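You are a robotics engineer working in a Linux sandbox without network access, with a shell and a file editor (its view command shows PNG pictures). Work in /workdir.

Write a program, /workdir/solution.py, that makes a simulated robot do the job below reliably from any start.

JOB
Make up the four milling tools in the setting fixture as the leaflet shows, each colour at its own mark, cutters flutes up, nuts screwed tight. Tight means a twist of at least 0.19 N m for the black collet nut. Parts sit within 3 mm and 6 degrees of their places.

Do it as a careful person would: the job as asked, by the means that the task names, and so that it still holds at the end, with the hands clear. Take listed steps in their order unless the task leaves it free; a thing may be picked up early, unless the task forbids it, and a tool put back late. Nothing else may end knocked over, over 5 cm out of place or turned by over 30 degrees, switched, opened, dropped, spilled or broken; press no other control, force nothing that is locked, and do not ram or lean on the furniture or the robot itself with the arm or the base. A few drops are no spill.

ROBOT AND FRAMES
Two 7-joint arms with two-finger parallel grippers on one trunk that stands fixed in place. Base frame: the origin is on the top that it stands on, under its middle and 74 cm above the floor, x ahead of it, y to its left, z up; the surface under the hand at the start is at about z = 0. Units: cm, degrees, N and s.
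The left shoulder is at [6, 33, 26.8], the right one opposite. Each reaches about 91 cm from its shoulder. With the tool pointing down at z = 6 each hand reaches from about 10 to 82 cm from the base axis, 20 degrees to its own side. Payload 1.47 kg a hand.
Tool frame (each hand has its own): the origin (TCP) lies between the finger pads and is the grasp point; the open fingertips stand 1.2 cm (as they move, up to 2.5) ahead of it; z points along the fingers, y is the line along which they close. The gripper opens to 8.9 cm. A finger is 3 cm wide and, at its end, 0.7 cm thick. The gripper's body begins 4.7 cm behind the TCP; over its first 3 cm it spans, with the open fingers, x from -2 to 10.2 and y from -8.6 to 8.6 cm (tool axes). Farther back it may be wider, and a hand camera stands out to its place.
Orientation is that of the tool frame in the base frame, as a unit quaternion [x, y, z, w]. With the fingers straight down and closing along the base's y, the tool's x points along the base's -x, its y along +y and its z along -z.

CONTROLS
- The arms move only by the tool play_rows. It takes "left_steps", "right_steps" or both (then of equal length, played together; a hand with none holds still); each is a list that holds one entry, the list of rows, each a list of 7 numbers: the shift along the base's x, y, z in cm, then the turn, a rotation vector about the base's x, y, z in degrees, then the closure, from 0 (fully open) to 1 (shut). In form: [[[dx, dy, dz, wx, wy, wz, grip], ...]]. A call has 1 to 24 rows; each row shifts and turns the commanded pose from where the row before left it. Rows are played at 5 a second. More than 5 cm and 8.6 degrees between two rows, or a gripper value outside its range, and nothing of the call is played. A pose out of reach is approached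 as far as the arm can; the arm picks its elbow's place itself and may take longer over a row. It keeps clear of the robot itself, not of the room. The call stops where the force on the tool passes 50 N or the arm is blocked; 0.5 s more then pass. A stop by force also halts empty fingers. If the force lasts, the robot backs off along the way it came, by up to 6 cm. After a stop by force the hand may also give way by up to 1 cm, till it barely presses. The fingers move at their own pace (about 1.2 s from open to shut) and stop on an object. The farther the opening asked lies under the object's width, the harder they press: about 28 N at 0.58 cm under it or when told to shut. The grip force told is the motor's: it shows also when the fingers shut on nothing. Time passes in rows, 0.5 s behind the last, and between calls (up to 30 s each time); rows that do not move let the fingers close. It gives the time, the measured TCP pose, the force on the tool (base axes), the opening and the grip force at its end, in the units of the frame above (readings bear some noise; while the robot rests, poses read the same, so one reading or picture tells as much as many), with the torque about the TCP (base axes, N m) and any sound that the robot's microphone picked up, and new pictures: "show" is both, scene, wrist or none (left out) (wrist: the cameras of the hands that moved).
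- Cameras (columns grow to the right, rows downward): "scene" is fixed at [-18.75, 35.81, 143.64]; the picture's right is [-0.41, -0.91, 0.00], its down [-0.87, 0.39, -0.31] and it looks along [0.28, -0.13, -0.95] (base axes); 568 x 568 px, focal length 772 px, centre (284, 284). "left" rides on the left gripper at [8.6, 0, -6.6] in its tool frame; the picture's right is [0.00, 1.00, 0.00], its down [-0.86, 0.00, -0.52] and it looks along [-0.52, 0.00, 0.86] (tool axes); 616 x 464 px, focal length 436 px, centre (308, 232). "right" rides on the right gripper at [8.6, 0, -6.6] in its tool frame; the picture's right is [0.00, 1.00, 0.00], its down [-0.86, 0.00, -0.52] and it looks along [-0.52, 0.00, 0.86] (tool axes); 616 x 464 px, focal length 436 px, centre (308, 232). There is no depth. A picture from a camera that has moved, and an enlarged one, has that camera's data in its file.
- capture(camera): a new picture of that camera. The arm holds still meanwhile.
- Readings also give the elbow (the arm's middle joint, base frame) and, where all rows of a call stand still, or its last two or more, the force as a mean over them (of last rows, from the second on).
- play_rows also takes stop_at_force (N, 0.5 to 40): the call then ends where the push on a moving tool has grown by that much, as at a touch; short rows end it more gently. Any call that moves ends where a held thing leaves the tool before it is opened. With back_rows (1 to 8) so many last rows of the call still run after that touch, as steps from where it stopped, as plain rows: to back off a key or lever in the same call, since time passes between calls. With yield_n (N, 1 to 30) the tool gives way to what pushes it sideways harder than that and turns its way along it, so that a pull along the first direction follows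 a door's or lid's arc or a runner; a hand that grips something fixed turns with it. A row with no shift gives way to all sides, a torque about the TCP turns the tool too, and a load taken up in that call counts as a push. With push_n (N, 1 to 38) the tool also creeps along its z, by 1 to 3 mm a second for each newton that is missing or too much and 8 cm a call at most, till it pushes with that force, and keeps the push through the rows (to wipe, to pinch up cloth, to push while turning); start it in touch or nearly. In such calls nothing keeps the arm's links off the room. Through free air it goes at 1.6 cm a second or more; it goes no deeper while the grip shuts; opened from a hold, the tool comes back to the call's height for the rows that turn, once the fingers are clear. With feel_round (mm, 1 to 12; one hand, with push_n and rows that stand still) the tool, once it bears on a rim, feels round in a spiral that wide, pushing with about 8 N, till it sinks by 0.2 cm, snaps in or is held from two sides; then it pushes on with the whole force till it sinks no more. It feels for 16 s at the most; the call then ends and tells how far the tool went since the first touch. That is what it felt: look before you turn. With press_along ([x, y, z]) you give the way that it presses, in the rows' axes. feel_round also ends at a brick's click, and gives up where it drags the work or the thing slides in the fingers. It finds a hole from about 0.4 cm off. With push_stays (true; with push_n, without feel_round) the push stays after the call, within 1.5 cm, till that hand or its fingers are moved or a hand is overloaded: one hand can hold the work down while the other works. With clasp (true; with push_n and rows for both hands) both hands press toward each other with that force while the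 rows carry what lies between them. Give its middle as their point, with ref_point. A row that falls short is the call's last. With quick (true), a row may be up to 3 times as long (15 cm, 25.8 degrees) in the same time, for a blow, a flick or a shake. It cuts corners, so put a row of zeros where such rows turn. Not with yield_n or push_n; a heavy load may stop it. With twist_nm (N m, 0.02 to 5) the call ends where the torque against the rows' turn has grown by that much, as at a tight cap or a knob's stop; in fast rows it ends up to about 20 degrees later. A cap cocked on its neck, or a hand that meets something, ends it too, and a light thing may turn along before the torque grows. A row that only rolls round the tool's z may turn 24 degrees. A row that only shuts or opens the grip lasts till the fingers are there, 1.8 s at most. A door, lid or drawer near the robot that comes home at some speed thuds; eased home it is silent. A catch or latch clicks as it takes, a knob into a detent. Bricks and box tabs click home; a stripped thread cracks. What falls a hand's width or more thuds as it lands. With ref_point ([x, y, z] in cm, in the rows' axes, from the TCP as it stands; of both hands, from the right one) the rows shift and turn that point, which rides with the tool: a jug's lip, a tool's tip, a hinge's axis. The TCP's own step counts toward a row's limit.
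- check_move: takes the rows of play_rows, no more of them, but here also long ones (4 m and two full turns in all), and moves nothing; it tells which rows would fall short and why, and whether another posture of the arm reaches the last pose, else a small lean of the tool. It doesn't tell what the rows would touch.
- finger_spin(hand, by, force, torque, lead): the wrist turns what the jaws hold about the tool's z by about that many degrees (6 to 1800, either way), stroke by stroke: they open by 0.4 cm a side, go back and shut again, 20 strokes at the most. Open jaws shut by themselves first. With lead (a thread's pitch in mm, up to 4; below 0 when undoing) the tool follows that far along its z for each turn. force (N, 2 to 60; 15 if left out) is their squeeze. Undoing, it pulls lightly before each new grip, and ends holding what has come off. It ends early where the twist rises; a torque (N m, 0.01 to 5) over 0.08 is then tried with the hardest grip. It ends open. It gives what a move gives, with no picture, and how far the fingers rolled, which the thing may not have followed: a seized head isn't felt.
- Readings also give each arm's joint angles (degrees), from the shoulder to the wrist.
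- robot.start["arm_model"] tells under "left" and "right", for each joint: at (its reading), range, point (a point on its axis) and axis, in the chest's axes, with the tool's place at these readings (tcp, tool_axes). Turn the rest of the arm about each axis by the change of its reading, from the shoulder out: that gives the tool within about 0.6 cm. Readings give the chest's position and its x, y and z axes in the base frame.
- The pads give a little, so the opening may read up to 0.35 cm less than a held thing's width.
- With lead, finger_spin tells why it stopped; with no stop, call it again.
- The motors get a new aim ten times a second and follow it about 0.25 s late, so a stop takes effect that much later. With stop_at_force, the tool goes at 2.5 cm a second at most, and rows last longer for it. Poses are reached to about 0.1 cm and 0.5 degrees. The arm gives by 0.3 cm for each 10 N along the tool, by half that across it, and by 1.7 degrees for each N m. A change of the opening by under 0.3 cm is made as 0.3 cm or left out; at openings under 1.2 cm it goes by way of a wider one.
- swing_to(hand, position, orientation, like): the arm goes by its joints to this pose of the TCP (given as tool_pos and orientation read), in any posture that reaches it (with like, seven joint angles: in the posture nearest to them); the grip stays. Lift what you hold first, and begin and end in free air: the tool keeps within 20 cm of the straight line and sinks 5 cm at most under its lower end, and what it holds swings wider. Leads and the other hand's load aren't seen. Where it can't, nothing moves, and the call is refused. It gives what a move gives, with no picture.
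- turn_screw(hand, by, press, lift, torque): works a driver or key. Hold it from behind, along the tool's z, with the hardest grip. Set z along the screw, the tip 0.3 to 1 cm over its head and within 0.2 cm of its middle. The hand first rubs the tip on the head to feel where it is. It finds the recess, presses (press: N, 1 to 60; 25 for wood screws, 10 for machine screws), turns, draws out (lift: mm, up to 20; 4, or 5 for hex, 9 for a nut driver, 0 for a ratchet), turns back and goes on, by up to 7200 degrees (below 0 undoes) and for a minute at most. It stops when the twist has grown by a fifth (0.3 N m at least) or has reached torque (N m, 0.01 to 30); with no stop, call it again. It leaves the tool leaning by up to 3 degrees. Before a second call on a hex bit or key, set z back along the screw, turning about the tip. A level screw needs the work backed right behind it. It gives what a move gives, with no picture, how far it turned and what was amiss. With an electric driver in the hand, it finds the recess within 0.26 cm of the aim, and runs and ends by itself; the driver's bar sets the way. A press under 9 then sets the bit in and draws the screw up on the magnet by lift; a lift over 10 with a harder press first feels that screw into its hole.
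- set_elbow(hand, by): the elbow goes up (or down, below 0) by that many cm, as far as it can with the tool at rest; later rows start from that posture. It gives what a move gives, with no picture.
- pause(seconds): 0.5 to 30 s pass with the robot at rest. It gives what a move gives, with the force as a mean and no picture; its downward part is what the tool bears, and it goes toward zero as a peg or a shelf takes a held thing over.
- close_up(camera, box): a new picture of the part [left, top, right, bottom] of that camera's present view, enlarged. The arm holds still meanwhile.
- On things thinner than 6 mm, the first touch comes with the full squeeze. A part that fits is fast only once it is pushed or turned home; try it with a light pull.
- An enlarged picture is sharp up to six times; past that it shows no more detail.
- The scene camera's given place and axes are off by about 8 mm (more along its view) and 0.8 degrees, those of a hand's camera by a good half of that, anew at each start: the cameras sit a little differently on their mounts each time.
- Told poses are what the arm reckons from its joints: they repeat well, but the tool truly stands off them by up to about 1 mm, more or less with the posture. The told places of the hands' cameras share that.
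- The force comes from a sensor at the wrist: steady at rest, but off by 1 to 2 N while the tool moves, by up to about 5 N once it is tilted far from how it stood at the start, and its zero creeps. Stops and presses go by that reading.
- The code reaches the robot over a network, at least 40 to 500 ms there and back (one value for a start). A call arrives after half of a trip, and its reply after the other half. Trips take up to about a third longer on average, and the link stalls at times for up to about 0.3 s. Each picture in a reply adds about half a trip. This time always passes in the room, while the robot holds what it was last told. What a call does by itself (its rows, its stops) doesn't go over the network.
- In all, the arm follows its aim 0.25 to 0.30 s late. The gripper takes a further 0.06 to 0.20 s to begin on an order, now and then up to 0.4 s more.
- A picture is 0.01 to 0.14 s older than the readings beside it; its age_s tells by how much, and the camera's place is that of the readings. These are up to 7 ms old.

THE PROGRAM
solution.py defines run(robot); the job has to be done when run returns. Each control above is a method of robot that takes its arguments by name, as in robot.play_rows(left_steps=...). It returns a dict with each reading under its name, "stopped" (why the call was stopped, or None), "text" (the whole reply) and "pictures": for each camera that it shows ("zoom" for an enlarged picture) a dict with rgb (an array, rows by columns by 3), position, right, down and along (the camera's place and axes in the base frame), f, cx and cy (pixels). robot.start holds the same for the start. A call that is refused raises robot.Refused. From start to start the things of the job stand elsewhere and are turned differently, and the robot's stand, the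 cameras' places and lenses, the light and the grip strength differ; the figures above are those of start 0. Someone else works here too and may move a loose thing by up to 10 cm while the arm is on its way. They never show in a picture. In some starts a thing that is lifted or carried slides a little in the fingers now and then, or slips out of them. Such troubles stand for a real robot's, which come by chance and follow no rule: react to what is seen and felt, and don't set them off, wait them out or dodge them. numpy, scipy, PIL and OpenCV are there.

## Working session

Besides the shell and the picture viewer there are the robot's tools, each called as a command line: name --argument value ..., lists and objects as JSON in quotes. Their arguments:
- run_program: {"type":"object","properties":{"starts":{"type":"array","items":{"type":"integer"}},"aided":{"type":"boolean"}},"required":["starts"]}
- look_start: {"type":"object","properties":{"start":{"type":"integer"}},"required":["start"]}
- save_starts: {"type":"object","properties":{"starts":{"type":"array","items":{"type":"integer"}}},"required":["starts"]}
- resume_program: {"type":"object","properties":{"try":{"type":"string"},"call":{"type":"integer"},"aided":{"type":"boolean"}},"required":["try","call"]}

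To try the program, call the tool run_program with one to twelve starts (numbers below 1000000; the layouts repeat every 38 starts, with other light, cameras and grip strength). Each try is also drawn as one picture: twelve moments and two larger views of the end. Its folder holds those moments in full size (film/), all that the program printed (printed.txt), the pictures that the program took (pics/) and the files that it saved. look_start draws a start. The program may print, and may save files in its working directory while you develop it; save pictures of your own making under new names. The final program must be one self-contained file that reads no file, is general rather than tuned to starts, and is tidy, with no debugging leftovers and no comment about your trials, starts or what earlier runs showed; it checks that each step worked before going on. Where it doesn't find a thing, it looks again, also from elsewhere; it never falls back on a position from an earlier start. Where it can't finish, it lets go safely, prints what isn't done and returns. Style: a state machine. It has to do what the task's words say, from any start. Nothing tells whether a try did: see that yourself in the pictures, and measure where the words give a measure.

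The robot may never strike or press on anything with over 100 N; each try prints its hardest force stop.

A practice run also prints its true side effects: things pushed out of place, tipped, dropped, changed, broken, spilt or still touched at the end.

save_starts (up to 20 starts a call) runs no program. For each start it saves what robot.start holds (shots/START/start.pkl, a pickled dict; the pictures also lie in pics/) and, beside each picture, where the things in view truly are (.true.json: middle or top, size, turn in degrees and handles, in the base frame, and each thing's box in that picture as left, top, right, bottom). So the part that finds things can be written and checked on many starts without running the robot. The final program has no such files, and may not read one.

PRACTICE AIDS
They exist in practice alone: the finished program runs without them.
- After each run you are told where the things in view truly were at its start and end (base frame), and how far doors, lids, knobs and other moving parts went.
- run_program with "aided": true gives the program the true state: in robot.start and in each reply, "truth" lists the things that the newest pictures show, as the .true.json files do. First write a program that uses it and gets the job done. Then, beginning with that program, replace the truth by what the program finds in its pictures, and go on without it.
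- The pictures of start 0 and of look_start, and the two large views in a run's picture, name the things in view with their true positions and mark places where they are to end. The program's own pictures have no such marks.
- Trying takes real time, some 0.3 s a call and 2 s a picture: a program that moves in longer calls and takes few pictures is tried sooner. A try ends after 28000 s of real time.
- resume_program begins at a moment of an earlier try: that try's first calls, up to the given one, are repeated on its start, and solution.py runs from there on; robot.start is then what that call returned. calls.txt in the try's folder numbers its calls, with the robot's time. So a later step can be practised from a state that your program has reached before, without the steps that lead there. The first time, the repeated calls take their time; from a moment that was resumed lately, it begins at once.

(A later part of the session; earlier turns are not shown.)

```bash
cd /workdir; cat src/60_arm.py src/70_plan.py
```

```text
# ---------------------------------------------------------------- the arms

HIGH = 38.0             # a height of the TCP that clears everything on the bench
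TRAVEL_GAP = 2.2
INNER_LANE = 22.0       # a short cut comes no nearer to the arm's own base
BERTH = 3.0             # how much wider the way round the light leaflet is
UPPER_ARM, FOREARM, FOREARM_KINK = 29.77, 35.12, 12.75
WRIST_BACK, WRIST_ASIDE = 24.7, 7.6
WRIST_NEAREST, WRIST_FARTHEST, MOST_ROLL = 15.5, 63.3, 158.0
PARKED_JOINTS = [-60, -18, 0, 110, 0, 88, -30]
STILL = [0.0] * 6


def least_width(part):
    """Fingers that close farther than this do not hold the part."""
    return 0.4 * part.shape.width


def guarded_points(opening):
    """Points of the hand, and how far the robot keeps each of them from the column under either shoulder."""
    points = [(0, side * y, z) for y, z in ((0.45 + opening / 2, 2.6), (3.3 + 0.35 * opening, -4.2)) for side in (-1, 1)]
    return np.array(points + [(8.9, 0, -9.4), (0, 0, -21)]), np.array([8.2, 8.2, 9.7, 9.7, 8.7, 15.5])


class Link:
    """The robot and its latest readings."""

    def __init__(self, robot):
        self.robot, self.latest = robot, robot.start


class Arm:
    """One arm. Its roll is the yaw of the tool counted from the direction in which the arm reaches out."""

    def __init__(self, link, name):
        self.link, self.name, self.side = link, name, 1 if name == "left" else -1
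        self.base = ARM_BASES[::self.side][0]
        self.shoulder = self.base + link.latest["chest position"][2] * UP
        self.posts = np.vstack([circle(base, 6.3, 99) for base in ARM_BASES] + [circle(POLE, 3.0, 99)])
        self.camera, self.opening = Camera(), FULL_OPENING
        self.fixture = None     # the fixture as this arm reckons it
        self.held = None        # the part in the fingers, in the tool frame

    def reading(self, name):
        return np.array(self.link.latest[f"{self.name}_{name}"], float)

    @property
    def pose(self):
        return Pose(self.reading("tool_pos"), Rotation.from_quat(self.reading("orientation")).as_matrix())

    @property
    def width(self):
        return float(self.reading("width"))

    @property
    def stopped(self):
        return self.link.latest["stopped"]

    def azimuth(self, place):
        return heading(place - self.base)

    def polar(self, pose=None):
        """Radius, azimuth, height, roll, pitch and bank of a pose; by default of the present one."""
        roll = 0.0
        if pose is None:
            joints = self.reading("joint angles")
            pose, roll = self.pose, self.side * joints[6]
        (yaw, pitch, bank), azimuth = attitude(pose.axes), self.azimuth(pose.position)
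        return np.array([flat_distance(pose.position, self.base), azimuth, pose.position[2],
                         roll + wrap(yaw - azimuth - roll), pitch, bank])

    def from_polar(self, radius, azimuth, height, roll, *tilts):
        return Pose(self.base + radius * direction(azimuth) + height * UP, tool_axes(azimuth + roll, *tilts))

    def posture(self, pose):
        """With the elbow on top: the wrist's place, its bend, and the roll of forearm and hand."""
        fingers = pose.axes[:, 2]
        back = pose.position - WRIST_BACK * fingers
        forearm = direction(self.azimuth(back))
        for _ in range(3):
            aside = unit(forearm - (forearm @ fingers) * fingers)
            reach = back - WRIST_ASIDE * aside - self.shoulder
            stretch, outward = np.sqrt(reach @ reach), unit(reach * [1, 1, 0])
            cosine = (stretch ** 2 + FOREARM ** 2 - UPPER_ARM ** 2) / (2 * stretch * FOREARM)
            slope = np.arcsin(reach[2] / stretch) - np.arccos(min(cosine, 1)) - np.radians(FOREARM_KINK)
            forearm = np.cos(slope) * outward + np.sin(slope) * UP
        bent, under = unit(fingers - (fingers @ forearm) * forearm), np.sin(slope) * outward - np.cos(slope) * UP
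        cosines = [forearm @ fingers, bent @ under, aside @ pose.axes[:, 0]]
        return self.shoulder + reach, *np.degrees(np.arccos(np.clip(cosines, -1, 1)))

    def strain(self, pose, opening):
        """A cost that grows toward the limits of the joints, and is infinite beyond them."""
        wrist, bend, *rolls = self.posture(pose)
        stretch = np.linalg.norm(wrist - self.shoulder)
        points, berths = guarded_points(opening)
        offsets = pose.position + points @ pose.axes.T - ARM_BASES[:, None]
        offsets[..., 2] = np.maximum(offsets[..., 2] - self.shoulder[2], 0)
        spare = min(stretch - WRIST_NEAREST, WRIST_FARTHEST - stretch, 2 * (np.linalg.norm(offsets, axis=2) - berths).min())
        if spare < 0 or max(rolls) > MOST_ROLL:
            return np.inf
        reach = wrist - self.base
        along = np.clip((POLE - self.base)[:2] @ reach[:2] / (reach[:2] @ reach[:2]), 0, 1)
        crowding = max(11 - flat_distance(self.base + along * reach, POLE), 0) ** 2 / 2
        return max(2.0 - spare, 0) ** 2 + 1.5 * (max(rolls) / MOST_ROLL) ** 6 + crowding

    def cost(self, pose, opening, obstacles, overhangs=()):
        """The strain of a pose together with a cost for each part of the hand that comes close to something."""
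        strain, boxes = self.strain(pose, opening), hand_boxes(opening)
        if strain == np.inf:
            return strain
        gaps = clearances(pose, boxes, np.vstack([obstacles, self.posts]))
        if len(overhangs):
            gaps = np.minimum(gaps, passing_gaps(pose, boxes, overhangs) - 0.1)
        liked = np.where(np.arange(len(gaps)) < len(finger_boxes(opening)), 1.2, 3.0)
        return np.inf if gaps.min() < 0.05 else strain + 1.4 * liked @ np.maximum(1 - gaps / liked, 0) ** 3

    def gap(self, pose, obstacles, held):
        """How far the hand stays from the obstacles, and a held part too, even if it swings down."""
        if not held:
            return clearances(pose, hand_boxes(FULL_OPENING), obstacles).min()
        boxes = hand_boxes(held.shape.width) + [tuple(zip(held.cloud.min(axis=0), held.cloud.max(axis=0)))]
        side, reach = (-held.shape.radius, held.shape.radius), abs((held.cloud - PINCH) @ held.axis).max()
        hanging = clearances(Pose(pose.position + pose.axes @ PINCH, np.eye(3)), [(side, side, (-reach, 0))], obstacles)
        return min(*clearances(pose, boxes, obstacles), *hanging)

    def route(self, goal, obstacles, start=None, held=None):
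        """Poses that lead up, straight or round the shoulder over the obstacles, and down toward the goal as far as is clear."""
        def clear_height(pose, z):
            while self.gap(pose.no_lower_than(z), obstacles, held) < TRAVEL_GAP:
                z += 0.5
            return z

        first, last, routes = self.polar(start), self.polar(goal), []
        radius, azimuth, height, roll, *tilts = last - first
        arc = np.radians(abs(azimuth)) * max(first[0], last[0])
        count = int(max(np.linalg.norm([radius, height, arc]) / 4.2, np.linalg.norm([azimuth + roll, *tilts]) / 8.2)) + 2
        straight = -arc * np.radians(abs(azimuth)) / 8
        for bow in (straight, 0.0, -0.24 * arc):
            polars = np.linspace(first, last, count)
            radii = polars[:, 0]
            radii[:] = np.maximum(radii + bow * np.sin(np.linspace(0, np.pi, count)), np.minimum(radii, INNER_LANE))
            way, floor = [self.from_polar(*polar) for polar in polars], min(first[2], last[2])
            for pose in way:
                floor = clear_height(pose, floor)
            way = [pose.no_lower_than(floor) for pose in way]
            trouble = max(min(self.cost(pose, FULL_OPENING, obstacles[:0]), 50) for pose in way)
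            routes.append((floor + 0.3 * abs(bow - straight) + trouble, way[int(floor <= first[2]):count - int(floor <= last[2])]))
        return min(routes, key=lambda pair: pair[0])[1] + [goal.no_lower_than(clear_height(goal, last[2]))]

    def within_reach(self, pose):
        """The pose, drawn in as far as keeps the elbow from being stretched through."""
        reach = self.posture(pose)[0] - self.shoulder
        return pose.moved(-unit(reach) * max(np.linalg.norm(reach) - WRIST_FARTHEST - 0.3, 0))

    def steps(self, poses):
        """Shift and turn from each pose to the next, beginning at the present one."""
        return [np.concatenate([b.position - a.position, turn_vector(b.axes @ a.axes.T)])
                for a, b in zip([self.pose, *poses], poses)]

    def arguments(self, rows):
        closure = 1 - self.opening / FULL_OPENING
        return {f"{self.name}_steps": [[[*map(float, row), float(closure)] for row in rows]]}

    def can_follow(self, poses):
        try:
            return "fall short" not in self.link.robot.check_move(**self.arguments(self.steps(poses)))["text"]
        except self.link.robot.Refused:
            return False

    def play(self, rows, look=False, **options):
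        """Plays the rows till one is stopped. With look it gives a view from where they end."""
        rows = list(rows) + [STILL] * (2 if look else 0)
        while rows:
            now, rows = rows[:24], rows[24:]
            show = "wrist" if look and not rows else "none"
            self.link.latest = self.link.robot.play_rows(**self.arguments(now), show=show, **options)
            if self.stopped:
                return None
        if look:
            return View(self.link.latest["pictures"][self.name], self.camera, self.reading("tool_pos"), self.width)
        return None

    def follow(self, poses, stride=4.8, **options):
        rows = []
        for step in self.steps([self.within_reach(pose) for pose in poses]):
            count = int(max(np.linalg.norm(step[:3]) / stride, np.linalg.norm(step[3:]) / 8.5)) + 1
            rows += [step / count] * count
        return self.play(rows, **options)

    def go(self, *poses, **options):
        """Follows the poses and makes sure of the arrival, with the held part."""
        view = self.follow(poses, **options)
        reason = self.stopped
        self.check_hold()
        if self.held and reason and "left the tool" in reason:      # it has only settled between the fingers
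            passed = np.argmin([np.linalg.norm(pose.position - self.pose.position) for pose in poses])
            return self.go(*poses[passed:], **options)
        miss = self.steps(poses[-1:])[0]
        if reason or np.linalg.norm(miss[:3]) > 0.7 or np.linalg.norm(miss[3:]) > 3:
            raise Trouble(f"the {self.name} hand did not get there: {reason or 'out of reach'}")
        return view

    def travel(self, goal, obstacles, look=False):
        """Goes to the goal over the obstacles, and feels its way down where they are near."""
        way = self.route(goal, obstacles, held=self.held)
        if way[-1].position[2] < goal.position[2] + 0.6:
            return self.go(*way[:-1], goal, look=look)
        self.go(*way)
        return self.go(goal, stride=0.5, stop_at_force=6, look=look)

    def check_hold(self):
        if self.held and self.stopped:
            self.play([STILL] * 2)
        if self.held and self.width < least_width(self.held):
            part, self.held = self.held, None
            raise PartLost(f"the {part} has left the fingers")

    def grip(self, opening):
        self.opening = opening
        self.play([STILL])
        if self.stopped:
            self.play([STILL] * 5)

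    def roll_by(self, angle, pace=23.5, **options):
        """Turns the upright tool about its own axis; gives the angle through which it went."""
        count, before = int(abs(angle) / pace) + 1, self.polar()[3]
        self.play([[0, 0, 0, 0, 0, angle / count]] * count, **options)
        return self.polar()[3] - before

    @property
    def twisted(self):
        """Whether the elbow has drifted from its place over the arm."""
        return abs(self.reading("joint angles")[2]) > 35

    def park(self, obstacles):
        """Goes out of the way, and there back into its usual posture."""
        pose = self.from_polar(38.0, 60.0 * self.side, HIGH, -30.0 * self.side)
        self.travel(pose, obstacles)
        if self.twisted:
            self.link.latest = self.link.robot.swing_to(hand=self.name, position=pose.position.tolist(), like=PARKED_JOINTS,
                                                        orientation=Rotation.from_matrix(pose.axes).as_quat().tolist())

    def cloud(self):
        """Points well round the hand, the forearm and the upper arm."""
        joints = self.pose.position, self.pose.position - WRIST_BACK * self.pose.axes[:, 2], self.reading("elbow"), self.shoulder
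        return np.vstack([circle(point, 11.0, point[2] + 11) for a, b in zip(joints, joints[1:]) for point in np.linspace(a, b, 6)])


def vantage(target, distance, yaw, pitch=0.0):
    """The pose from which the hand's camera looks at the target."""
    axes = tool_axes(yaw, pitch)
    return Pose(target - axes @ (CAMERA_PLACE + distance * CAMERA_AXES[:, 2]), axes)


# ---------------------------------------------------------------- planning a transfer

THREAD_DEPTH, THREAD_PITCH = 0.45, 0.15
YAWS, BANKS = np.arange(0.0, 360.0, 15.0), (0, -14, 14, -25, 25)
HOVER = 2.0             # of a held part's foot over the entry


@dataclass(frozen=True, eq=False)
class Grip:
    """The ends of the pads on a part, at the height hold along it."""
    part: Part
    hold: float
    yaw: float
    pitch: float = 0.0
    bank: float = 0.0
    offset: float = 0.0     # of the part from the middle of the pads, toward the camera's side
    aslant: bool = False    # whether the hand comes along its fingers, as it has to under the plate, or else from above

    @cached_property
    def axes(self):
        return tool_axes(self.yaw, self.pitch, self.bank)

    @cached_property
    def skew(self):
        """The angle between the part and the pads; at 90 degrees it is gripped by its ends."""
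        return 0.0 if self.part.standing else abs(angle_between(self.part.axis, self.axes[:, 1]) - 90)

    @property
    def endwise(self):
        return self.skew > 50

    def width_at(self, skew):
        shape, (cosine, sine, _) = self.part.shape, direction(min(skew, 89.0))
        across = 2 * shape.radius_at(self.hold + np.array([-0.6, 0, 0.6])).max()
        along = min(2 * max(self.hold, shape.length - self.hold), (3 + across * sine) / cosine)
        return across * cosine + along * sine

    @cached_property
    def width(self):
        """Of the part where the fingers first meet it."""
        return self.width_at(self.skew)

    @cached_property
    def shut(self):
        """The opening once they hold it."""
        return self.part.shape.length if self.skew > 80 else self.width_at(0.0)

    @property
    def opening(self):
        return min(self.width + (1.2 if self.part.standing else 0.6 + self.width / 10), FULL_OPENING)

    @cached_property
    def depth(self):
        """How far the pads reach past the part's middle; its floor limits that."""
        bank = np.radians(abs(self.bank))
        room = self.part.at(self.hold)[2] - self.part.floor - 0.08 - (self.opening / 2 + 0.7) * np.sin(bank)
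        return min(0.55 if self.part.standing else 1.3, room / np.cos(bank))

    @property
    def bite(self):
        """The depth where the pads meet the part; one that lies askew may get wedged under a sloping edge of theirs."""
        skew, pitch, slope = np.radians([self.skew, self.pitch, wrap(self.pitch, 90)])
        wedged = self.skew < 83 and np.sin(skew) > max(0.6 * abs(np.tan(slope)), 0.12)
        return self.depth - wedged * 2.5 * abs(np.sin(pitch)) - fingertip_lead(self.shut) + fingertip_lead(self.width)

    @cached_property
    def secure(self):
        return abs(self.pitch) < 95 and self.width < FULL_OPENING - 0.7 and self.bite >= 0.1 + 0.1 * self.part.shape.width

    @cached_property
    def pose(self):
        lead, pitch = fingertip_lead(self.shut), np.radians(self.pitch)
        aside = self.offset * max(np.cos(2 * pitch), 0) - np.clip(1.4 * pitch, -0.5, 0.5)
        down, pinch = np.array([-np.sin(pitch), 0, np.cos(pitch)]), np.array([np.clip(aside, -1, 1), 0, lead - 1])
        pinch += down * (abs(down) @ [1.5, 0, lead] - down @ pinch - self.depth)
        return Pose(self.part.at(self.hold) - self.axes @ pinch, self.axes)

    @property
    def over(self):
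        """The pose with the fingertips well over the part."""
        if self.aslant:
            return self.pose.moved(-RUN_IN * self.axes[:, 2])
        return self.pose.raised(self.part.cloud[:, 2].max() - self.part.at(self.hold)[2] + self.depth + 2.8)

    @cached_property
    def held(self):
        """The part in the tool frame; unless it is gripped by its ends, the pads set it square."""
        part = self.pose.to_tool(replace(self.part, floor=0.0))
        if self.endwise:
            return part
        return part.moved(0.0, turn_onto(part.axis, part.axis * [1, 0, 1]), part.at(self.hold))


def lean(part, yaw):
    """The angle by which a part's top leans toward yaw."""
    return np.degrees(np.arctan2(part.axis @ direction(yaw), part.axis[2]))


def lift_out(part):
    """How far a part is lifted to be free of what it stands in."""
    return max(part.floor - part.cloud[:, 2].min(), 0) + 1.0


def seat(fixture, kind, colour):
    """The part of that kind as it stands when it has been put in at that colour's station."""
    part = upright(kind, "black" if kind == "nut" else colour, fixture.hole(colour), shape_of(kind, colour).seated, PLATE_TOP)
    return replace(part, slot=direction(fixture.yaw + 90)) if kind == "holder" else part


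def plunge(seated):
    """How far the hand goes down from hovering to seating."""
    return seated.shape.entry + HOVER - seated.foot[2]


def bring(axes, held, goal):
    """The pose, turned much as the given axes are, in which the held part lies as the goal does."""
    pose = Pose(np.zeros(3), axes)
    part = pose.to_base(held)
    rotation = turn_onto(part.axis, goal.axis)
    if goal.slot is not None and part.slot is not None:
        twist = wrap(heading(goal.slot) - heading(rotation @ part.slot), 180)
        rotation = turn(UP * twist * (abs(twist) < 20)) @ rotation
    return pose.moved(goal.foot - part.foot, rotation, part.foot)


@dataclass(frozen=True, eq=False)
class Plan:
    """Which arm takes a part in which grip, and the axes of its hand where it puts it."""
    cost: float
    arm: Arm
    grip: Grip
    put: np.ndarray
    stopover: Part = None   # the part as it is laid on the bench, if it needs a new grip to get to its station

    def kinship(self, other):
        """How much the two plans have in common, from 0 to 5."""
        alike = [(a * b).sum() > 2.7 for a, b in ((self.grip.axes, other.grip.axes), (self.put, other.put))]
        return (self.arm is other.arm) * (1 + 2 * sum(alike))

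    def hover(self, held, goal):
        return bring(self.put, held, goal).raised(3.0 if self.stopover else plunge(goal))


class Planner:
    """Finds the ways to take a part to its station."""

    def __init__(self, arms, bench, part, colour):
        self.arms, self.bench, self.part = arms, bench, part
        self.seats = {arm: seat(arm.fixture, part.kind, colour) for arm in arms}
        self.obstacles, self.round_seat = (bench.obstacles(but) for but in ([part], [part, *bench.stack(colour)]))
        self.solids, self.way_out, self.by_plate = bench.solids([part]), bench.way_out(part), bench.way_out(part, 3.5).any()
        self.square_grips, self.onward = cache(self.square_grips), cache(self.onward)

    def tightness(self, arm, grip):
        """The cost of getting the hand to the grip, and away with the part."""
        shifts = [0.0, self.way_out] if grip.part is self.part and self.way_out.any() else [0.0]
        checks = [(grip.pose, self.round_seat if grip.part is self.seats[arm] else self.obstacles)]
        if grip.aslant:
            checks = [(grip.pose, self.solids, self.obstacles), (grip.over, self.obstacles)]
        cost = 0.0
        for shift, (pose, *things) in product(shifts, checks):
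            if cost < np.inf:
                cost += arm.cost(pose.moved(shift), grip.opening, *things)
        return cost

    def rated(self, arm, grips):
        """Those of the grips that the arm can take, as (cost, grip), the best first."""
        found = []
        for grip in (grip for grip in grips if grip.secure):
            cost = self.tightness(arm, grip)
            if cost == np.inf and grip.part is self.part and self.by_plate:
                grip = replace(grip, aslant=True)
                cost = self.tightness(arm, grip)
            if cost < np.inf and clearances(grip.pose, body_boxes(grip.opening)[1:], grip.part.cloud).min() > 0.3:
                cost += arm.strain(grip.pose.raised(8.0), grip.opening) / 2 + abs(grip.pitch) / 20 + abs(grip.bank) / 8
                found += [(cost, grip)] if cost < np.inf else []
        return sorted(found, key=lambda pair: pair[0])

    def square_grips(self, arm, part, slant):
        """The rated grips that close squarely across the part, with that angle between the fingers and its axis."""
        if abs(part.axis[2]) < 0.978:
            yaws, banks = heading(part.axis) + np.array([0.0, 180.0]), BANKS if part is self.part else BANKS[:1]
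        else:
            yaws, banks = YAWS + (0.0 if part.slot is None else heading(part.slot)), BANKS[:1]
        hold = part.shape.hold if part.standing else part.shape.holds[0]
        return self.rated(arm, [Grip(part, hold, yaw, wrap(slant - lean(part, yaw)), bank) for yaw in yaws for bank in banks])

    def pair_up(self, arm, takes, puts):
        """For each grip at the start, the plan with the best grip at the station."""
        def extra(take, put):
            first, last = (wrap(grip.yaw - arm.azimuth(grip.part.foot)) for grip in (take, put))
            if take.part.slot is None:
                return abs(first - last) / 300
            to_slot, to_key = (wrap(grip.yaw - heading(grip.part.slot), 180) for grip in (take, put))
            return abs(first - last) / 300 + abs(to_slot) / 60 + 8 * (abs(wrap(to_slot - to_key, 180)) > 1)

        return [min((Plan(cost + more + extra(take, put), arm, take, put.axes) for more, put in puts),
                    key=lambda plan: plan.cost) for cost, take in takes if puts]

    def direct(self, part):
        """Plans from that pose of the part to its station, with ever more slant till there are enough good ones."""
        found = []
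        for slant, arm in product(sorted(range(-90, 91, 10), key=abs), self.arms):
            if part.standing and sum(plan.cost < abs(slant) / 10 for plan in found) > 5:
                break
            takes = self.square_grips(arm, part, slant)
            found += takes and self.pair_up(arm, takes, self.square_grips(arm, self.seats[arm], slant))
        return found

    def onward(self, place, tilt, yaw):
        """The least cost of the way to the station from that pose on the bench."""
        axis = turn(tilt * direction(yaw + 90)) @ UP
        laid = on_bench(Part(self.part.kind, self.part.colour, place - axis * self.part.shape.length / 2, axis))
        return min((plan.cost for plan in self.direct(laid)), default=np.inf)

    def loose_grips(self, thorough):
        """Grips from all sides that will do for moving the part."""
        part = self.part
        holds = [part.shape.hold] if part.standing else part.shape.holds
        yaws, pitches, banks, offsets = YAWS, range(-30, 61, 10), BANKS, [0]
        if thorough:
            yaws, pitches, banks, offsets = np.arange(0, 360, 5), range(-45, 61, 5), (*BANKS, -7, 7), (0, -1, 1)
        if part.standing and part.floor > part.foot[2] + 0.3:
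            banks = [0]
        grips = (Grip(part, *choice) for choice in product(holds, yaws + heading(part.axis), pitches, banks, offsets))
        return [grip for grip in grips if grip.secure]

    def stopovers(self, thorough):
        """Plans that lay the part on the open bench, so that it can go on to its station from there."""
        part, grips, found = self.part, self.loose_grips(thorough), []
        spots = [(place, room - part.shape.length / 2) for place, room in self.bench.open_spots([part])]
        for arm in self.arms:
            ways = [(cost + self.awkwardness(grip) + abs(pitch) / 20, grip, pitch)
                    for cost, grip in self.rated(arm, grips) for pitch in self.resting_pitches(grip)]
            for (cost, grip, pitch), (place, room), yaw in product(sorted(ways, key=lambda way: way[0])[:8], spots, YAWS[::2]):
                put = tool_axes(yaw, pitch, grip.bank * grip.endwise)
                laid = Pose(place, put).to_base(grip.held)
                laid = on_bench(replace(laid, foot=place - laid.axis * part.shape.length / 2, slot=None))
                cost += arm.cost(bring(put, grip.held, laid).raised(1.0), grip.opening, self.obstacles)
                if cost < np.inf and room > 2.0:
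                    rest = (0, 0) if laid.standing else (90, round(heading(laid.axis) / 30) * 30)
                    found.append(Plan(cost + self.onward(tuple(place), *rest) + 1 + 10 / room, arm, grip, put, laid))
        return [plan for plan in found if plan.cost < np.inf]

    def awkwardness(self, grip):
        """A cost for a grip that is askew, or off the middle of the part or of the pads."""
        askew = 4 * np.sin(np.radians(2 * grip.skew)) + grip.skew / 60
        return askew + abs(grip.hold - self.part.shape.balance) * 0.7 + abs(grip.offset)

    def resting_pitches(self, grip):
        """The pitches of the hand at which the part, let go on the bench, stays upright or comes to lie on its side."""
        part, now = self.part, lean(self.part, grip.yaw)
        if part.tilt < 50:
            leans = [0] if part.kind in ("collet", "nut") else [-70, 70]
        else:
            leans = [now] if part.tilt < 125 else [-110, 110]
        return [pitch for pitch in wrap(grip.pitch + now - np.array(leans)) if -41 < pitch < 61]

    def rehearsal(self, plan):
        """A few poses along the whole way of the plan, for the robot to check."""
        arm, grip, goal = plan.arm, plan.grip, plan.stopover or self.seats[plan.arm]
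        there = arm.route(grip.over, self.bench.obstacles(berth=BERTH))
        across = arm.route(plan.hover(grip.held, goal), self.bench.obstacles([self.part], BERTH), grip.pose, grip.held)
        return [*thinned(there), grip.pose, *thinned(across), bring(plan.put, grip.held, goal)]


def thinned(poses):
    return [poses[i] for i in sorted({*np.linspace(0, max(len(poses) - 2, 0), 9).astype(int), len(poses) - 1})]


def free_sweep(arm, bench, colour):
    """The cost and the widest range of roll in which this arm can turn the nut of that station."""
    nut = seat(arm.fixture, "nut", colour)
    obstacles, rolls = bench.obstacles(but=bench.stack(colour)), np.arange(-140.0, 141.0, 10.0)
    poses = [Grip(nut, nut.shape.hold, arm.azimuth(nut.foot) + roll).pose.raised(-THREAD_DEPTH) for roll in rolls]
    boxes, tall = hand_boxes(nut.shape.width + 1), np.vstack([arm.posts, *bench.sheet()])
    free = [clearances(pose, boxes, obstacles).min() > 0.4 and clearances(pose, boxes, tall).min() > 2.5 for pose in poses]
    spans = [(low, high) for low, high in combinations(range(len(rolls)), 2) if all(free[low:high + 1])]
    low, high = max(spans, key=lambda span: span[1] - span[0], default=(0, 0))
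    middle = poses[(low + high) // 2]
    strain = sum(arm.strain(middle.raised(by), nut.shape.width) for by in (0.0, 8.0))
    return strain + (30 / (high - low) if high - low > 5 else np.inf), rolls[low], rolls[high]
```

```bash
cd /workdir; cat src/30_vision.py
```

```text
# ---------------------------------------------------------------- pictures

# The middle and the spread of each paint's hue, and its least saturation.
PAINTS = {"red": (-2, 18, 0.38), "yellow": (48, 14, 0.45), "green": (113, 53, 0.17), "blue": (245, 45, 0.18)}


class Camera:
    """What is learnt about a hand camera: its offset on the mount and its colour cast."""

    def __init__(self):
        self.mount = np.zeros(6)
        self.gains = np.ones(3, np.float32)


class View:
    """A picture of a hand camera together with the pose of that hand."""

    def __init__(self, picture, camera, tcp, opening):
        self.rgb, self.camera, self.opening = picture["rgb"], camera, opening
        self.focal, self.centre = picture["f"], np.array([picture["cx"], picture["cy"]])
        told = np.column_stack([picture[key] for key in ("right", "down", "along")])
        self.pose = Pose(tcp, Rotation.from_matrix(told).as_matrix() @ CAMERA_AXES.T)
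        self.size = np.array(self.rgb.shape[1::-1])
        self.refresh()

    def refresh(self):
        """Takes over the camera's present calibration."""
        self.remount(self.camera.mount)
        self._masks = {}

    def remount(self, mount):
        self.eye = self.pose.position + self.pose.axes @ (CAMERA_PLACE + mount[:3])
        self.axes = self.pose.axes @ turn(mount[3:]) @ CAMERA_AXES

    def project(self, points):
        local = (points - self.eye) @ self.axes
        return self.centre + self.focal * local[..., :2] / np.maximum(local[..., 2:], 0.5)

    def project_edge(self, points, tangents):
        """Pixels and normals in the picture."""
        pixels = self.project(points)
        return pixels, unit(self.project(points + 0.01 * tangents) - pixels)[..., ::-1] * [1, -1]

    def ray(self, pixel):
        return self.axes @ np.append((pixel - self.centre) / self.focal, 1.0)

    def on_level(self, pixel, z):
        ray = self.ray(pixel)
        return self.eye + ray * (z - self.eye[2]) / min(ray[2], -0.05)

    def scale_at(self, point):
        """Pixels to the cm."""
        return self.focal / max((point - self.eye) @ self.axes[:, 2], 0.5)

    def blank(self):
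        return np.zeros(self.rgb.shape[:2], np.uint8)

    def fill(self, canvas, points, value):
        """Draws the convex hull of points in space."""
        points = points[(points - self.eye) @ self.axes[:, 2] > 2.0]
        if len(points):
            pixels = np.round((self.project(points) - 0.5) * 16).astype(np.int32)
            cv2.fillConvexPoly(canvas, cv2.convexHull(pixels), value, shift=4)

    def smooth(self):
        return cv2.GaussianBlur(self.rgb.astype(np.float32) * self.camera.gains, (0, 0), 0.8)

    @cached_property
    def grain(self):
        """The edges' normals as cosine and sine of the double angle, fading where there is no edge."""
        dx, dy = (cv2.Sobel(self.smooth(), cv2.CV_32F, *order, scale=1 / 8) for order in ((1, 0), (0, 1)))
        xx, xy, yy = (np.mean(term, axis=2) for term in (dx * dx, dx * dy, dy * dy))
        return np.dstack([xx - yy, 2 * xy]) / (xx + yy + 6.0)[..., None]

    def mask(self, name):
        """Where the picture shows a paint, 'black', 'pale' or 'brown', or is 'free' of the fingers."""
        if not self._masks:
            hue, saturation, value = cv2.split(cv2.cvtColor(self.smooth() / 255, cv2.COLOR_RGB2HSV))
            fingers = self.blank()
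            for box in finger_boxes(self.opening):
                self.fill(fingers, self.pose.position + box_points(*box) @ self.pose.axes.T, 1)
            free = cv2.dilate(fingers, np.ones((7, 7))) == 0
            masks = {colour: (abs(wrap(hue - middle)) < spread) & (saturation > least) & (value * saturation > 0.04)
                     for colour, (middle, spread, least) in PAINTS.items()}
            masks["yellow"] &= (hue > 37.5) | (saturation > 0.74)
            brown = (abs(hue - 28) < 14) & (saturation > 0.3) & ~masks["yellow"]
            light = np.median(value[brown & free] if (brown & free).mean() > 0.05 else value[free])
            masks["black"] = (value < 0.4 * light) | ((value < 0.8 * light) & (saturation < 0.24))
            masks["pale"] = (value > light) & (saturation < 0.27)
            masks.update(brown=brown, free=free)
            self._masks = {key: (mask & free).astype(np.uint8) for key, mask in masks.items()}
        return self._masks[name]

    def without(self, bodies, parts=()):
        """This view, blind to where it shows the given clouds of points, and to the paint of the given parts."""
        blinded, rest = copy(self), self.mask("free").copy()
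        for points in bodies:
            self.fill(rest, points, 0)
        blinded._masks = {name: mask & rest for name, mask in self._masks.items()}
        for part in parts:
            rim = int(min(0.3 * self.scale_at(part.middle), 12)) + 1
            blinded._masks[part.colour] &= 1 - cv2.dilate(draw_paint(self, part), np.ones((2 * rim + 1,) * 2))
        return blinded

    def read(self, name, points):
        """The named mask at points in space; 0 outside the picture."""
        return pick(self.mask(name), self.project(points))

    def blobs(self, name, least=6, bridge=3):
        """Centre and area of each patch of the named mask."""
        mask = cv2.morphologyEx(self.mask(name), cv2.MORPH_CLOSE, np.ones((bridge, bridge)))
        _, _, stats, centres = cv2.connectedComponentsWithStats(mask)
        return [(centre + 0.5, area) for centre, area in zip(centres[1:], stats[1:, 4]) if area >= least]


def pick(image, pixels):
    column, row = np.floor(pixels[..., 0]).astype(int), np.floor(pixels[..., 1]).astype(int)
    inside = (column >= 0) & (column < image.shape[1]) & (row >= 0) & (row < image.shape[0])
    return image[row * inside, column * inside] * inside.astype(float)


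def sample(image, pixels):
    maps = np.clip(pixels - 0.5, -9, 9999).astype(np.float32)
    return cv2.remap(image, maps[..., 0], maps[..., 1], cv2.INTER_CUBIC, borderMode=cv2.BORDER_REPLICATE)


class Edges:
    """The edges that a view shows near the points of a model.

    drawn is the model's paint as the view should show it and seen is the paint that it does show.
    Where the model's paint ends, only an edge at which the seen paint ends likewise is taken.
    """

    def __init__(self, view, points, tangents, drawn, seen, reach):
        pixels, normals = view.project_edge(points, tangents)
        offsets = np.arange(-reach - 3, reach + 3.01, 0.5)
        lines = pixels[:, None] + offsets[:, None] * normals[:, None]
        colour, paint = sample(view.smooth(), lines), pick(seen, lines)
        slope = np.linalg.norm(colour[:, 7:-5] - colour[:, 5:-7], axis=2)
        side = pick(drawn, pixels + 1.6 * normals) - pick(drawn, pixels - 1.6 * normals)
        rise = (paint[:, 12:] + paint[:, 9:-3] - paint[:, 3:-9] - paint[:, :-12]) / 2
        agrees = (side[:, None] == 0) | (rise * side[:, None] >= 0.5) | (reach <= 3)
        peak = (slope[:, 1:-1] >= slope[:, :-2]) & (slope[:, 1:-1] > slope[:, 2:]) & (slope[:, 1:-1] > 4)
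        merit = slope[:, 1:-1] * peak * agrees[:, 1:-1] * np.exp(-(offsets[7:-7] / reach) ** 2)
        best, each = merit.argmax(axis=1) + 1, np.arange(len(points))
        before, top, after = (slope[each, best + step] for step in (-1, 0, 1))
        found = offsets[6:-6][best] + 0.25 * (before - after) / np.minimum(before - 2 * top + after, -1e-6)
        in_sight = pick(view.mask("free"), pixels) > 0
        used = in_sight & (merit.max(axis=1) > 0) & ((side != 0) | (reach <= 3))
        self.view, self.expected = view, in_sight.sum()
        self.points, self.normals = points[used], normals[used]
        self.pixels = (pixels + found[:, None] * normals)[used]

    def misses(self, points):
        """How many pixels the given places of the model's points lie off their edges."""
        return ((self.view.project(points) - self.pixels) * self.normals).sum(axis=1)


def solve(misses, start, spread, tolerance):
    """Robust least squares in pixels; each unknown is drawn toward 0 by its spread."""
    def residuals(x):
        miss = misses(x)
        return np.concatenate([np.sign(miss) * tolerance * np.sqrt(np.log1p((miss / tolerance) ** 2)), x / spread])
    return least_squares(residuals, start, x_scale=spread, max_nfev=12).x


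def climb(score, start, steps, halvings):
    """Pattern search for the highest score."""
    best, steps = np.array(start, float), np.diag(np.array(steps, float))
    top = score(best)
    for _ in range(halvings):
        for _ in range(12):
            trials = [best + sign * step for step in steps for sign in (-1, 1)]
            scores = [score(trial) for trial in trials]
            if max(scores) <= top:
                break
            best, top = trials[int(np.argmax(scores))], max(scores)
        steps = steps / 2
    return best, top


# ---------------------------------------------------------------- finding parts

PRESENT = 0.33          # the least likeness of a part that is there


def draw_paint(view, part):
    """The part's paint as the view should show it."""
    shape, canvas, pieces = part.shape, view.blank(), []
    rings = part.rings(shape.profile + ((shape.length, shape.bores[1]),), 28)
    eye_height = (view.eye - part.foot) @ part.axis
    for i, ((h0, _), (h1, _)) in enumerate(zip(shape.profile, shape.profile[1:])):
        if h1 > h0:
            painted = shape.painted[0] <= h0 and h1 <= shape.painted[1]
            pieces.append((abs(np.clip(eye_height, h0, h1) - eye_height), rings[i:i + 2], painted))
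    if eye_height > shape.length and part.kind == "collet":
        pieces.append((0.0, rings[-1], False))
    for _, points, painted in sorted(pieces, key=lambda piece: -piece[0]):
        view.fill(canvas, points, int(painted))
    return canvas


def overlap(view, part, reach):
    """The best agreement (0 to 1) of drawn and seen paint within reach cm, and the part shifted there.

    The agreement is None where the view does not show enough of that place.
    """
    scale = view.scale_at(part.middle)
    slack = int(min(reach * scale, 220)) + 1
    pixel = view.project(part.middle)
    if scale > 120 or (pixel < -slack).any() or (pixel > view.size + slack).any():
        return None, part
    drawn = draw_paint(view, part)
    area = int(drawn.sum())
    if area < 12:
        return None, part
    rim = int(0.35 * scale) + 2
    left, top, width, height = cv2.boundingRect(drawn)

    def cut(image, margin):
        padded = cv2.copyMakeBorder(image, *[margin] * 4, cv2.BORDER_CONSTANT)
        return padded[top:top + height + 2 * margin, left:left + width + 2 * margin].astype(np.float32)

    template = cut(drawn, rim)
    surround = cv2.dilate(template, cv2.getStructuringElement(cv2.MORPH_ELLIPSE, (2 * rim + 1,) * 2))
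    seen, free = cut(view.mask(part.colour), rim + slack), cut(view.mask("free"), rim + slack)
    both, shown, near = (cv2.matchTemplate(image, kernel, cv2.TM_CCORR)
                         for image, kernel in ((seen, template), (free, template), (seen, surround)))
    enough = shown > 0.7 * area
    if not enough.any():
        return None, part
    agreement = enough * both / np.maximum((shown + area) / 2 + near - both, 1)
    row, column = np.unravel_index(agreement.argmax(), agreement.shape)
    place = view.on_level(pixel + [column - slack, row - slack], part.middle[2])
    return float(agreement[row, column]), part.moved(place - part.middle)


def bare_outline(view, part, others):
    """The part's outline, less what the others hide and what lies under its floor."""
    points, tangents = part.outline(view.eye)
    seen = points[:, 2] > part.floor - 0.1
    for other in others:
        seen &= ~other.hides(points, view.eye)
    seen[0] = True
    return points[seen], tangents[seen]


def part_edges(view, part, reach, others):
    return Edges(view, *bare_outline(view, part, others), draw_paint(view, part), view.mask(part.colour), reach)


def likeness(view, part, motions=np.zeros((1, 6)), others=()):
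    """For each motion of the part, how well edges and paint in the view follow its outline (up to 1)."""
    points, tangents = bare_outline(view, part, others)
    pixels, normals = view.project_edge(points, tangents)
    drawn, seen = draw_paint(view, part), view.mask(part.colour)
    side = pick(drawn, pixels + 1.6 * normals) - pick(drawn, pixels - 1.6 * normals)
    turns = Rotation.from_rotvec(-motions[:, 3:], degrees=True).as_matrix()
    pixels, normals = view.project_edge((points - part.middle) @ turns + part.middle + motions[:, None, :3], tangents @ turns)
    free, grain, (cosine, sine) = pick(view.mask("free"), pixels), sample(view.grain, pixels), normals.transpose(2, 0, 1)
    edge = grain[..., 0] * (cosine ** 2 - sine ** 2) + grain[..., 1] * 2 * sine * cosine
    paint = (pick(seen, pixels + 2.5 * normals) - pick(seen, pixels - 2.5 * normals)) * side
    edge = (edge * free).sum(axis=1) / np.maximum(free.sum(axis=1), len(side) / 2)
    paint = (paint * free).sum(axis=1) / np.maximum(free @ abs(side), 1 + abs(side).sum() / 2)
    return 0.6 * edge + 0.4 * paint


def best_motion(views, part, motions, others=()):
    """The likeness and the part after that one of the motions which suits the views best.

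    A motion is a shift and a rotation vector about the part's middle.
    """
    scores = np.sqrt(np.mean([np.maximum(likeness(view, part, motions, others), 0) ** 2 for view in views], axis=0))
    best = motions[scores.argmax()]
    return scores.max(), part.moved(best[:3], turn(best[3:]), part.middle)


def level_shifts(reach, spacing=0.1):
    return np.pad(box_points((-reach, reach), (-reach, reach), (0, 0), spacing)[::2], ((0, 0), (0, 3)))


def sightings(views, kind, colour):
    """Points where lines of sight to that paint meet, as (number of views, point), the surest first."""
    rays = [unit(np.reshape([view.ray(pixel) for pixel in seeds(view, kind, colour)], (-1, 3))) for view in views]
    heights, slack, found = np.arange(-0.8, 17, 0.15), 0.3 + 0.4 * shape_of(kind, colour).radius, []
    for view, own in zip(views, rays):
        for ray in own:
            points = view.eye + np.outer((heights - view.eye[2]) / min(ray[2], -0.05), ray)
            support = -abs(heights - 1.2) / 80
            for other, its in zip(views, rays):
                gaps = np.linalg.norm(np.cross((points - other.eye)[:, None], its), axis=2)
                support += np.exp(-(gaps.min(axis=1, initial=99) / slack) ** 2)
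            found.append((support.max(), points[support.argmax()]))
    return sorted(found, key=lambda pair: -pair[0])


def best_pose(views, rivals, freedom=np.ones(6), basis=np.eye(3)):
    """Refines rival poses of a part and gives the best with its likeness.

    freedom tells how freely it shifts along and turns about the axes of basis.
    """
    scatter = ((np.random.default_rng(0).normal(size=(120, 6)) * freedom).reshape(-1, 3) @ basis.T).reshape(-1, 6)
    scatter[0] = 0
    shift = 0.1 + 0.15 * rivals[0].shape.width / 2
    for spreads, keep in (([(shift, 0), (0, 8)], 12), ([(shift, 0), (0, 6), (shift / 2, 2)], 4), ([(shift / 2, 4), (0.05, 2)], 4)):
        for spread in spreads:
            scored = [best_motion(views, part, scatter * np.repeat(spread, 3)) for part in rivals]
            rivals = [part for _, part in sorted(scored, key=lambda pair: -pair[0])]
        rivals = rivals[:keep]
    fitted = [fit_part(views, part, np.repeat((0.3, 5), 3) * freedom, basis) for part in rivals]
    return max((best_motion(views, part, scatter[:1]) for part in fitted), key=lambda pair: pair[0])


def find_pose(views, kind, colour, point):
    """The pose of a part that lies anyhow, with its paint near the point."""
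    middle = np.mean(shape_of(kind, colour).painted)
    axes = [turn(tilt * direction(yaw)) @ UP for tilt, count in ((0, 1), (28, 6), (56, 12), (85, 20), (115, 12), (180, 1))
            for yaw in np.arange(count) * 360 / count]
    return best_pose(views, [Part(kind, colour, point + lift * UP - middle * axis, axis)
                             for axis in axes for lift in ((-0.8, 0.0, 0.8, 1.6) if abs(axis[2]) > 0.99 else (0.0,))])[1]


def find_held(views, held, hold):
    """The part in the fingers of the first view's hand, where it may have slid or swung about the height hold."""
    pose = views[0].pose
    part = pose.to_base(held)
    rivals = [part.moved(-slide * UP, turn(swing * pose.axes[:, 1]), part.at(hold))
              for swing in range(-96, 97, 12) for slide in (0.0, 0.7)]
    alike, found = best_pose(views, rivals, np.array([1, 0.1, 1, 0.1, 1, 0.1]), pose.axes)
    print(" held", part, np.round([likeness(v, part)[0] for v in views], 2), np.round([likeness(v, found)[0] for v in views], 2), (pose.to_tool(found).foot - held.foot).round(2), round(angle_between(part.axis, found.axis), 1), found.at(found.shape.length / 2).round(2), round(found.tilt, 1))  # DEV
    return pose.to_tool(found) if alike > PRESENT else held


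def fit_part(views, part, spread, basis=np.eye(3), others=(), reaches=(3, 2, 1.5)):
    """Lays the part's outline on the edges in the views.

    spread tells how far it may shift along and turn about the axes of basis. The others may hide some of it.
    """
    def motion(x):
        return basis @ x[:3], turn(basis @ x[3:]), part.middle

    def carry(points, x):
        shift, rotation, pivot = motion(x)
        return (points - pivot) @ rotation.T + pivot + shift

    x = np.zeros(6)
    for reach in reaches:
        shift, rotation, pivot = motion(x)
        edges = [part_edges(view, part.moved(*motion(x)), reach, others) for view in views]
        homes = [(e.points - pivot - shift) @ rotation + pivot for e in edges]
        x = solve(lambda x: np.concatenate([e.misses(carry(home, x)) for e, home in zip(edges, homes)]),
                  x, np.array(spread, float), reach / 3)
    return part.moved(*motion(x))


def evidence(views, part, reach=0.5):
    """How strongly the views together speak for the part, and its mean place in those that show it."""
    results = [(agreement, moved) for agreement, moved in (overlap(view, part, reach) for view in views)
               if agreement is not None]
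    good = [moved.foot for agreement, moved in results if agreement > 0.3]
    if good:
        part = part.moved(np.median(good, axis=0) - part.foot)
    return sum(max(agreement - 0.25, -0.08) for agreement, _ in results), part


def seeds(view, kind, colour):
    """Pixels at which the view might show such a part."""
    if kind != "nut":
        widest = 1.4 + 2.2 * shape_of(kind, colour).radius
        return [centre for centre, area in view.blobs(colour) if area ** 0.5 < widest * view.scale_at(view.on_level(centre, 9.0))]
    depth = cv2.distanceTransform(cv2.morphologyEx(view.mask("black"), cv2.MORPH_CLOSE, np.ones((9, 9))), cv2.DIST_L2, 5)
    peaks = ((depth == cv2.dilate(depth, np.ones((25, 25)))) & (depth > 5)).astype(np.uint8)
    centres = cv2.connectedComponentsWithStats(peaks)[3][1:] + 0.5
    return [centre for centre in centres
            if 0.6 < pick(depth, centre) / view.scale_at(view.on_level(centre, 1.5)) < 3.2]


def find_stored(views, kind, colour, allowed):
    """Upright parts of that kind and colour at their storage height, as (evidence, part), the surest first."""
    shape, guesses, found = shape_of(kind, colour), [], []
    for view in views:
        for pixel in seeds(view, kind, colour):
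            place = view.on_level(pixel, shape.stored + np.mean(shape.painted))
            if allowed(place):
                agreement, guess = overlap(view, upright(kind, colour, place, shape.stored, shape.rack), shape.radius)
                if agreement is not None and agreement > (0.6 if kind == "nut" else 0.3):
                    guesses.append((agreement, guess))
    for _, guess in distinct(guesses, 0.5)[:14]:
        found.append(evidence(views, guess))
    return distinct(found, 3.0)


def distinct(scored, apart):
    """Of (score, part) pairs that stand close together, only the best."""
    kept = []
    for score, part in sorted(scored, key=lambda pair: -pair[0]):
        if all(flat_distance(part.middle, other.middle) > apart for _, other in kept):
            kept.append((score, part))
    return kept


def find_slot(views, holder):
    """The holder with the direction of its drive slots, from the edges of the notches in its flange."""
    basis = np.array(holder.across(views[-1].eye))
    along, aside = (direction(np.arange(360.0) + start)[:, None, :2] @ basis for start in (0, 90))
    heights, radii = np.array(NOTCH_EDGE).T
    total, count = np.zeros((2, 360)), np.zeros((2, 360))
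    for view in views:
        image, scale = view.smooth(), view.scale_at(holder.middle)
        for i, side in enumerate((-aside, aside)):
            wall = holder.at(heights) + along * np.sqrt(radii ** 2 - SLOT_WIDTH ** 2 / 4)[:, None] + side * SLOT_WIDTH / 2
            hidden = holder.hides(wall.reshape(-1, 3) + 0.03 * holder.axis, view.eye).reshape(360, -1)
            weight = scale * ~hidden * view.read("free", wall)
            notch, flange = (sample(image, view.project(wall + way * side * (0.03 + 1.2 / scale))) for way in (-1, 1))
            step = (flange - notch) / (flange + notch + 20)
            contrast = np.clip(step[..., 2], -0.25, 0.25) + np.minimum(np.linalg.norm(step, axis=2) / 1.7, 0.25)
            total[i] += (contrast * weight).sum(axis=1)
            count[i] += weight.sum(axis=1)
    total, count = total[:, :180] + total[:, 180:], count[:, :180] + count[:, 180:]
    walls = total / np.maximum(count, 0.5 * count.max() + 1e-6)
    walls = sum(np.roll(walls, shift, axis=1) * (3 - abs(shift)) for shift in range(-2, 3))
    return replace(holder, slot=along[(walls.min(axis=0) + walls.mean(axis=0)).argmax(), 0])
```

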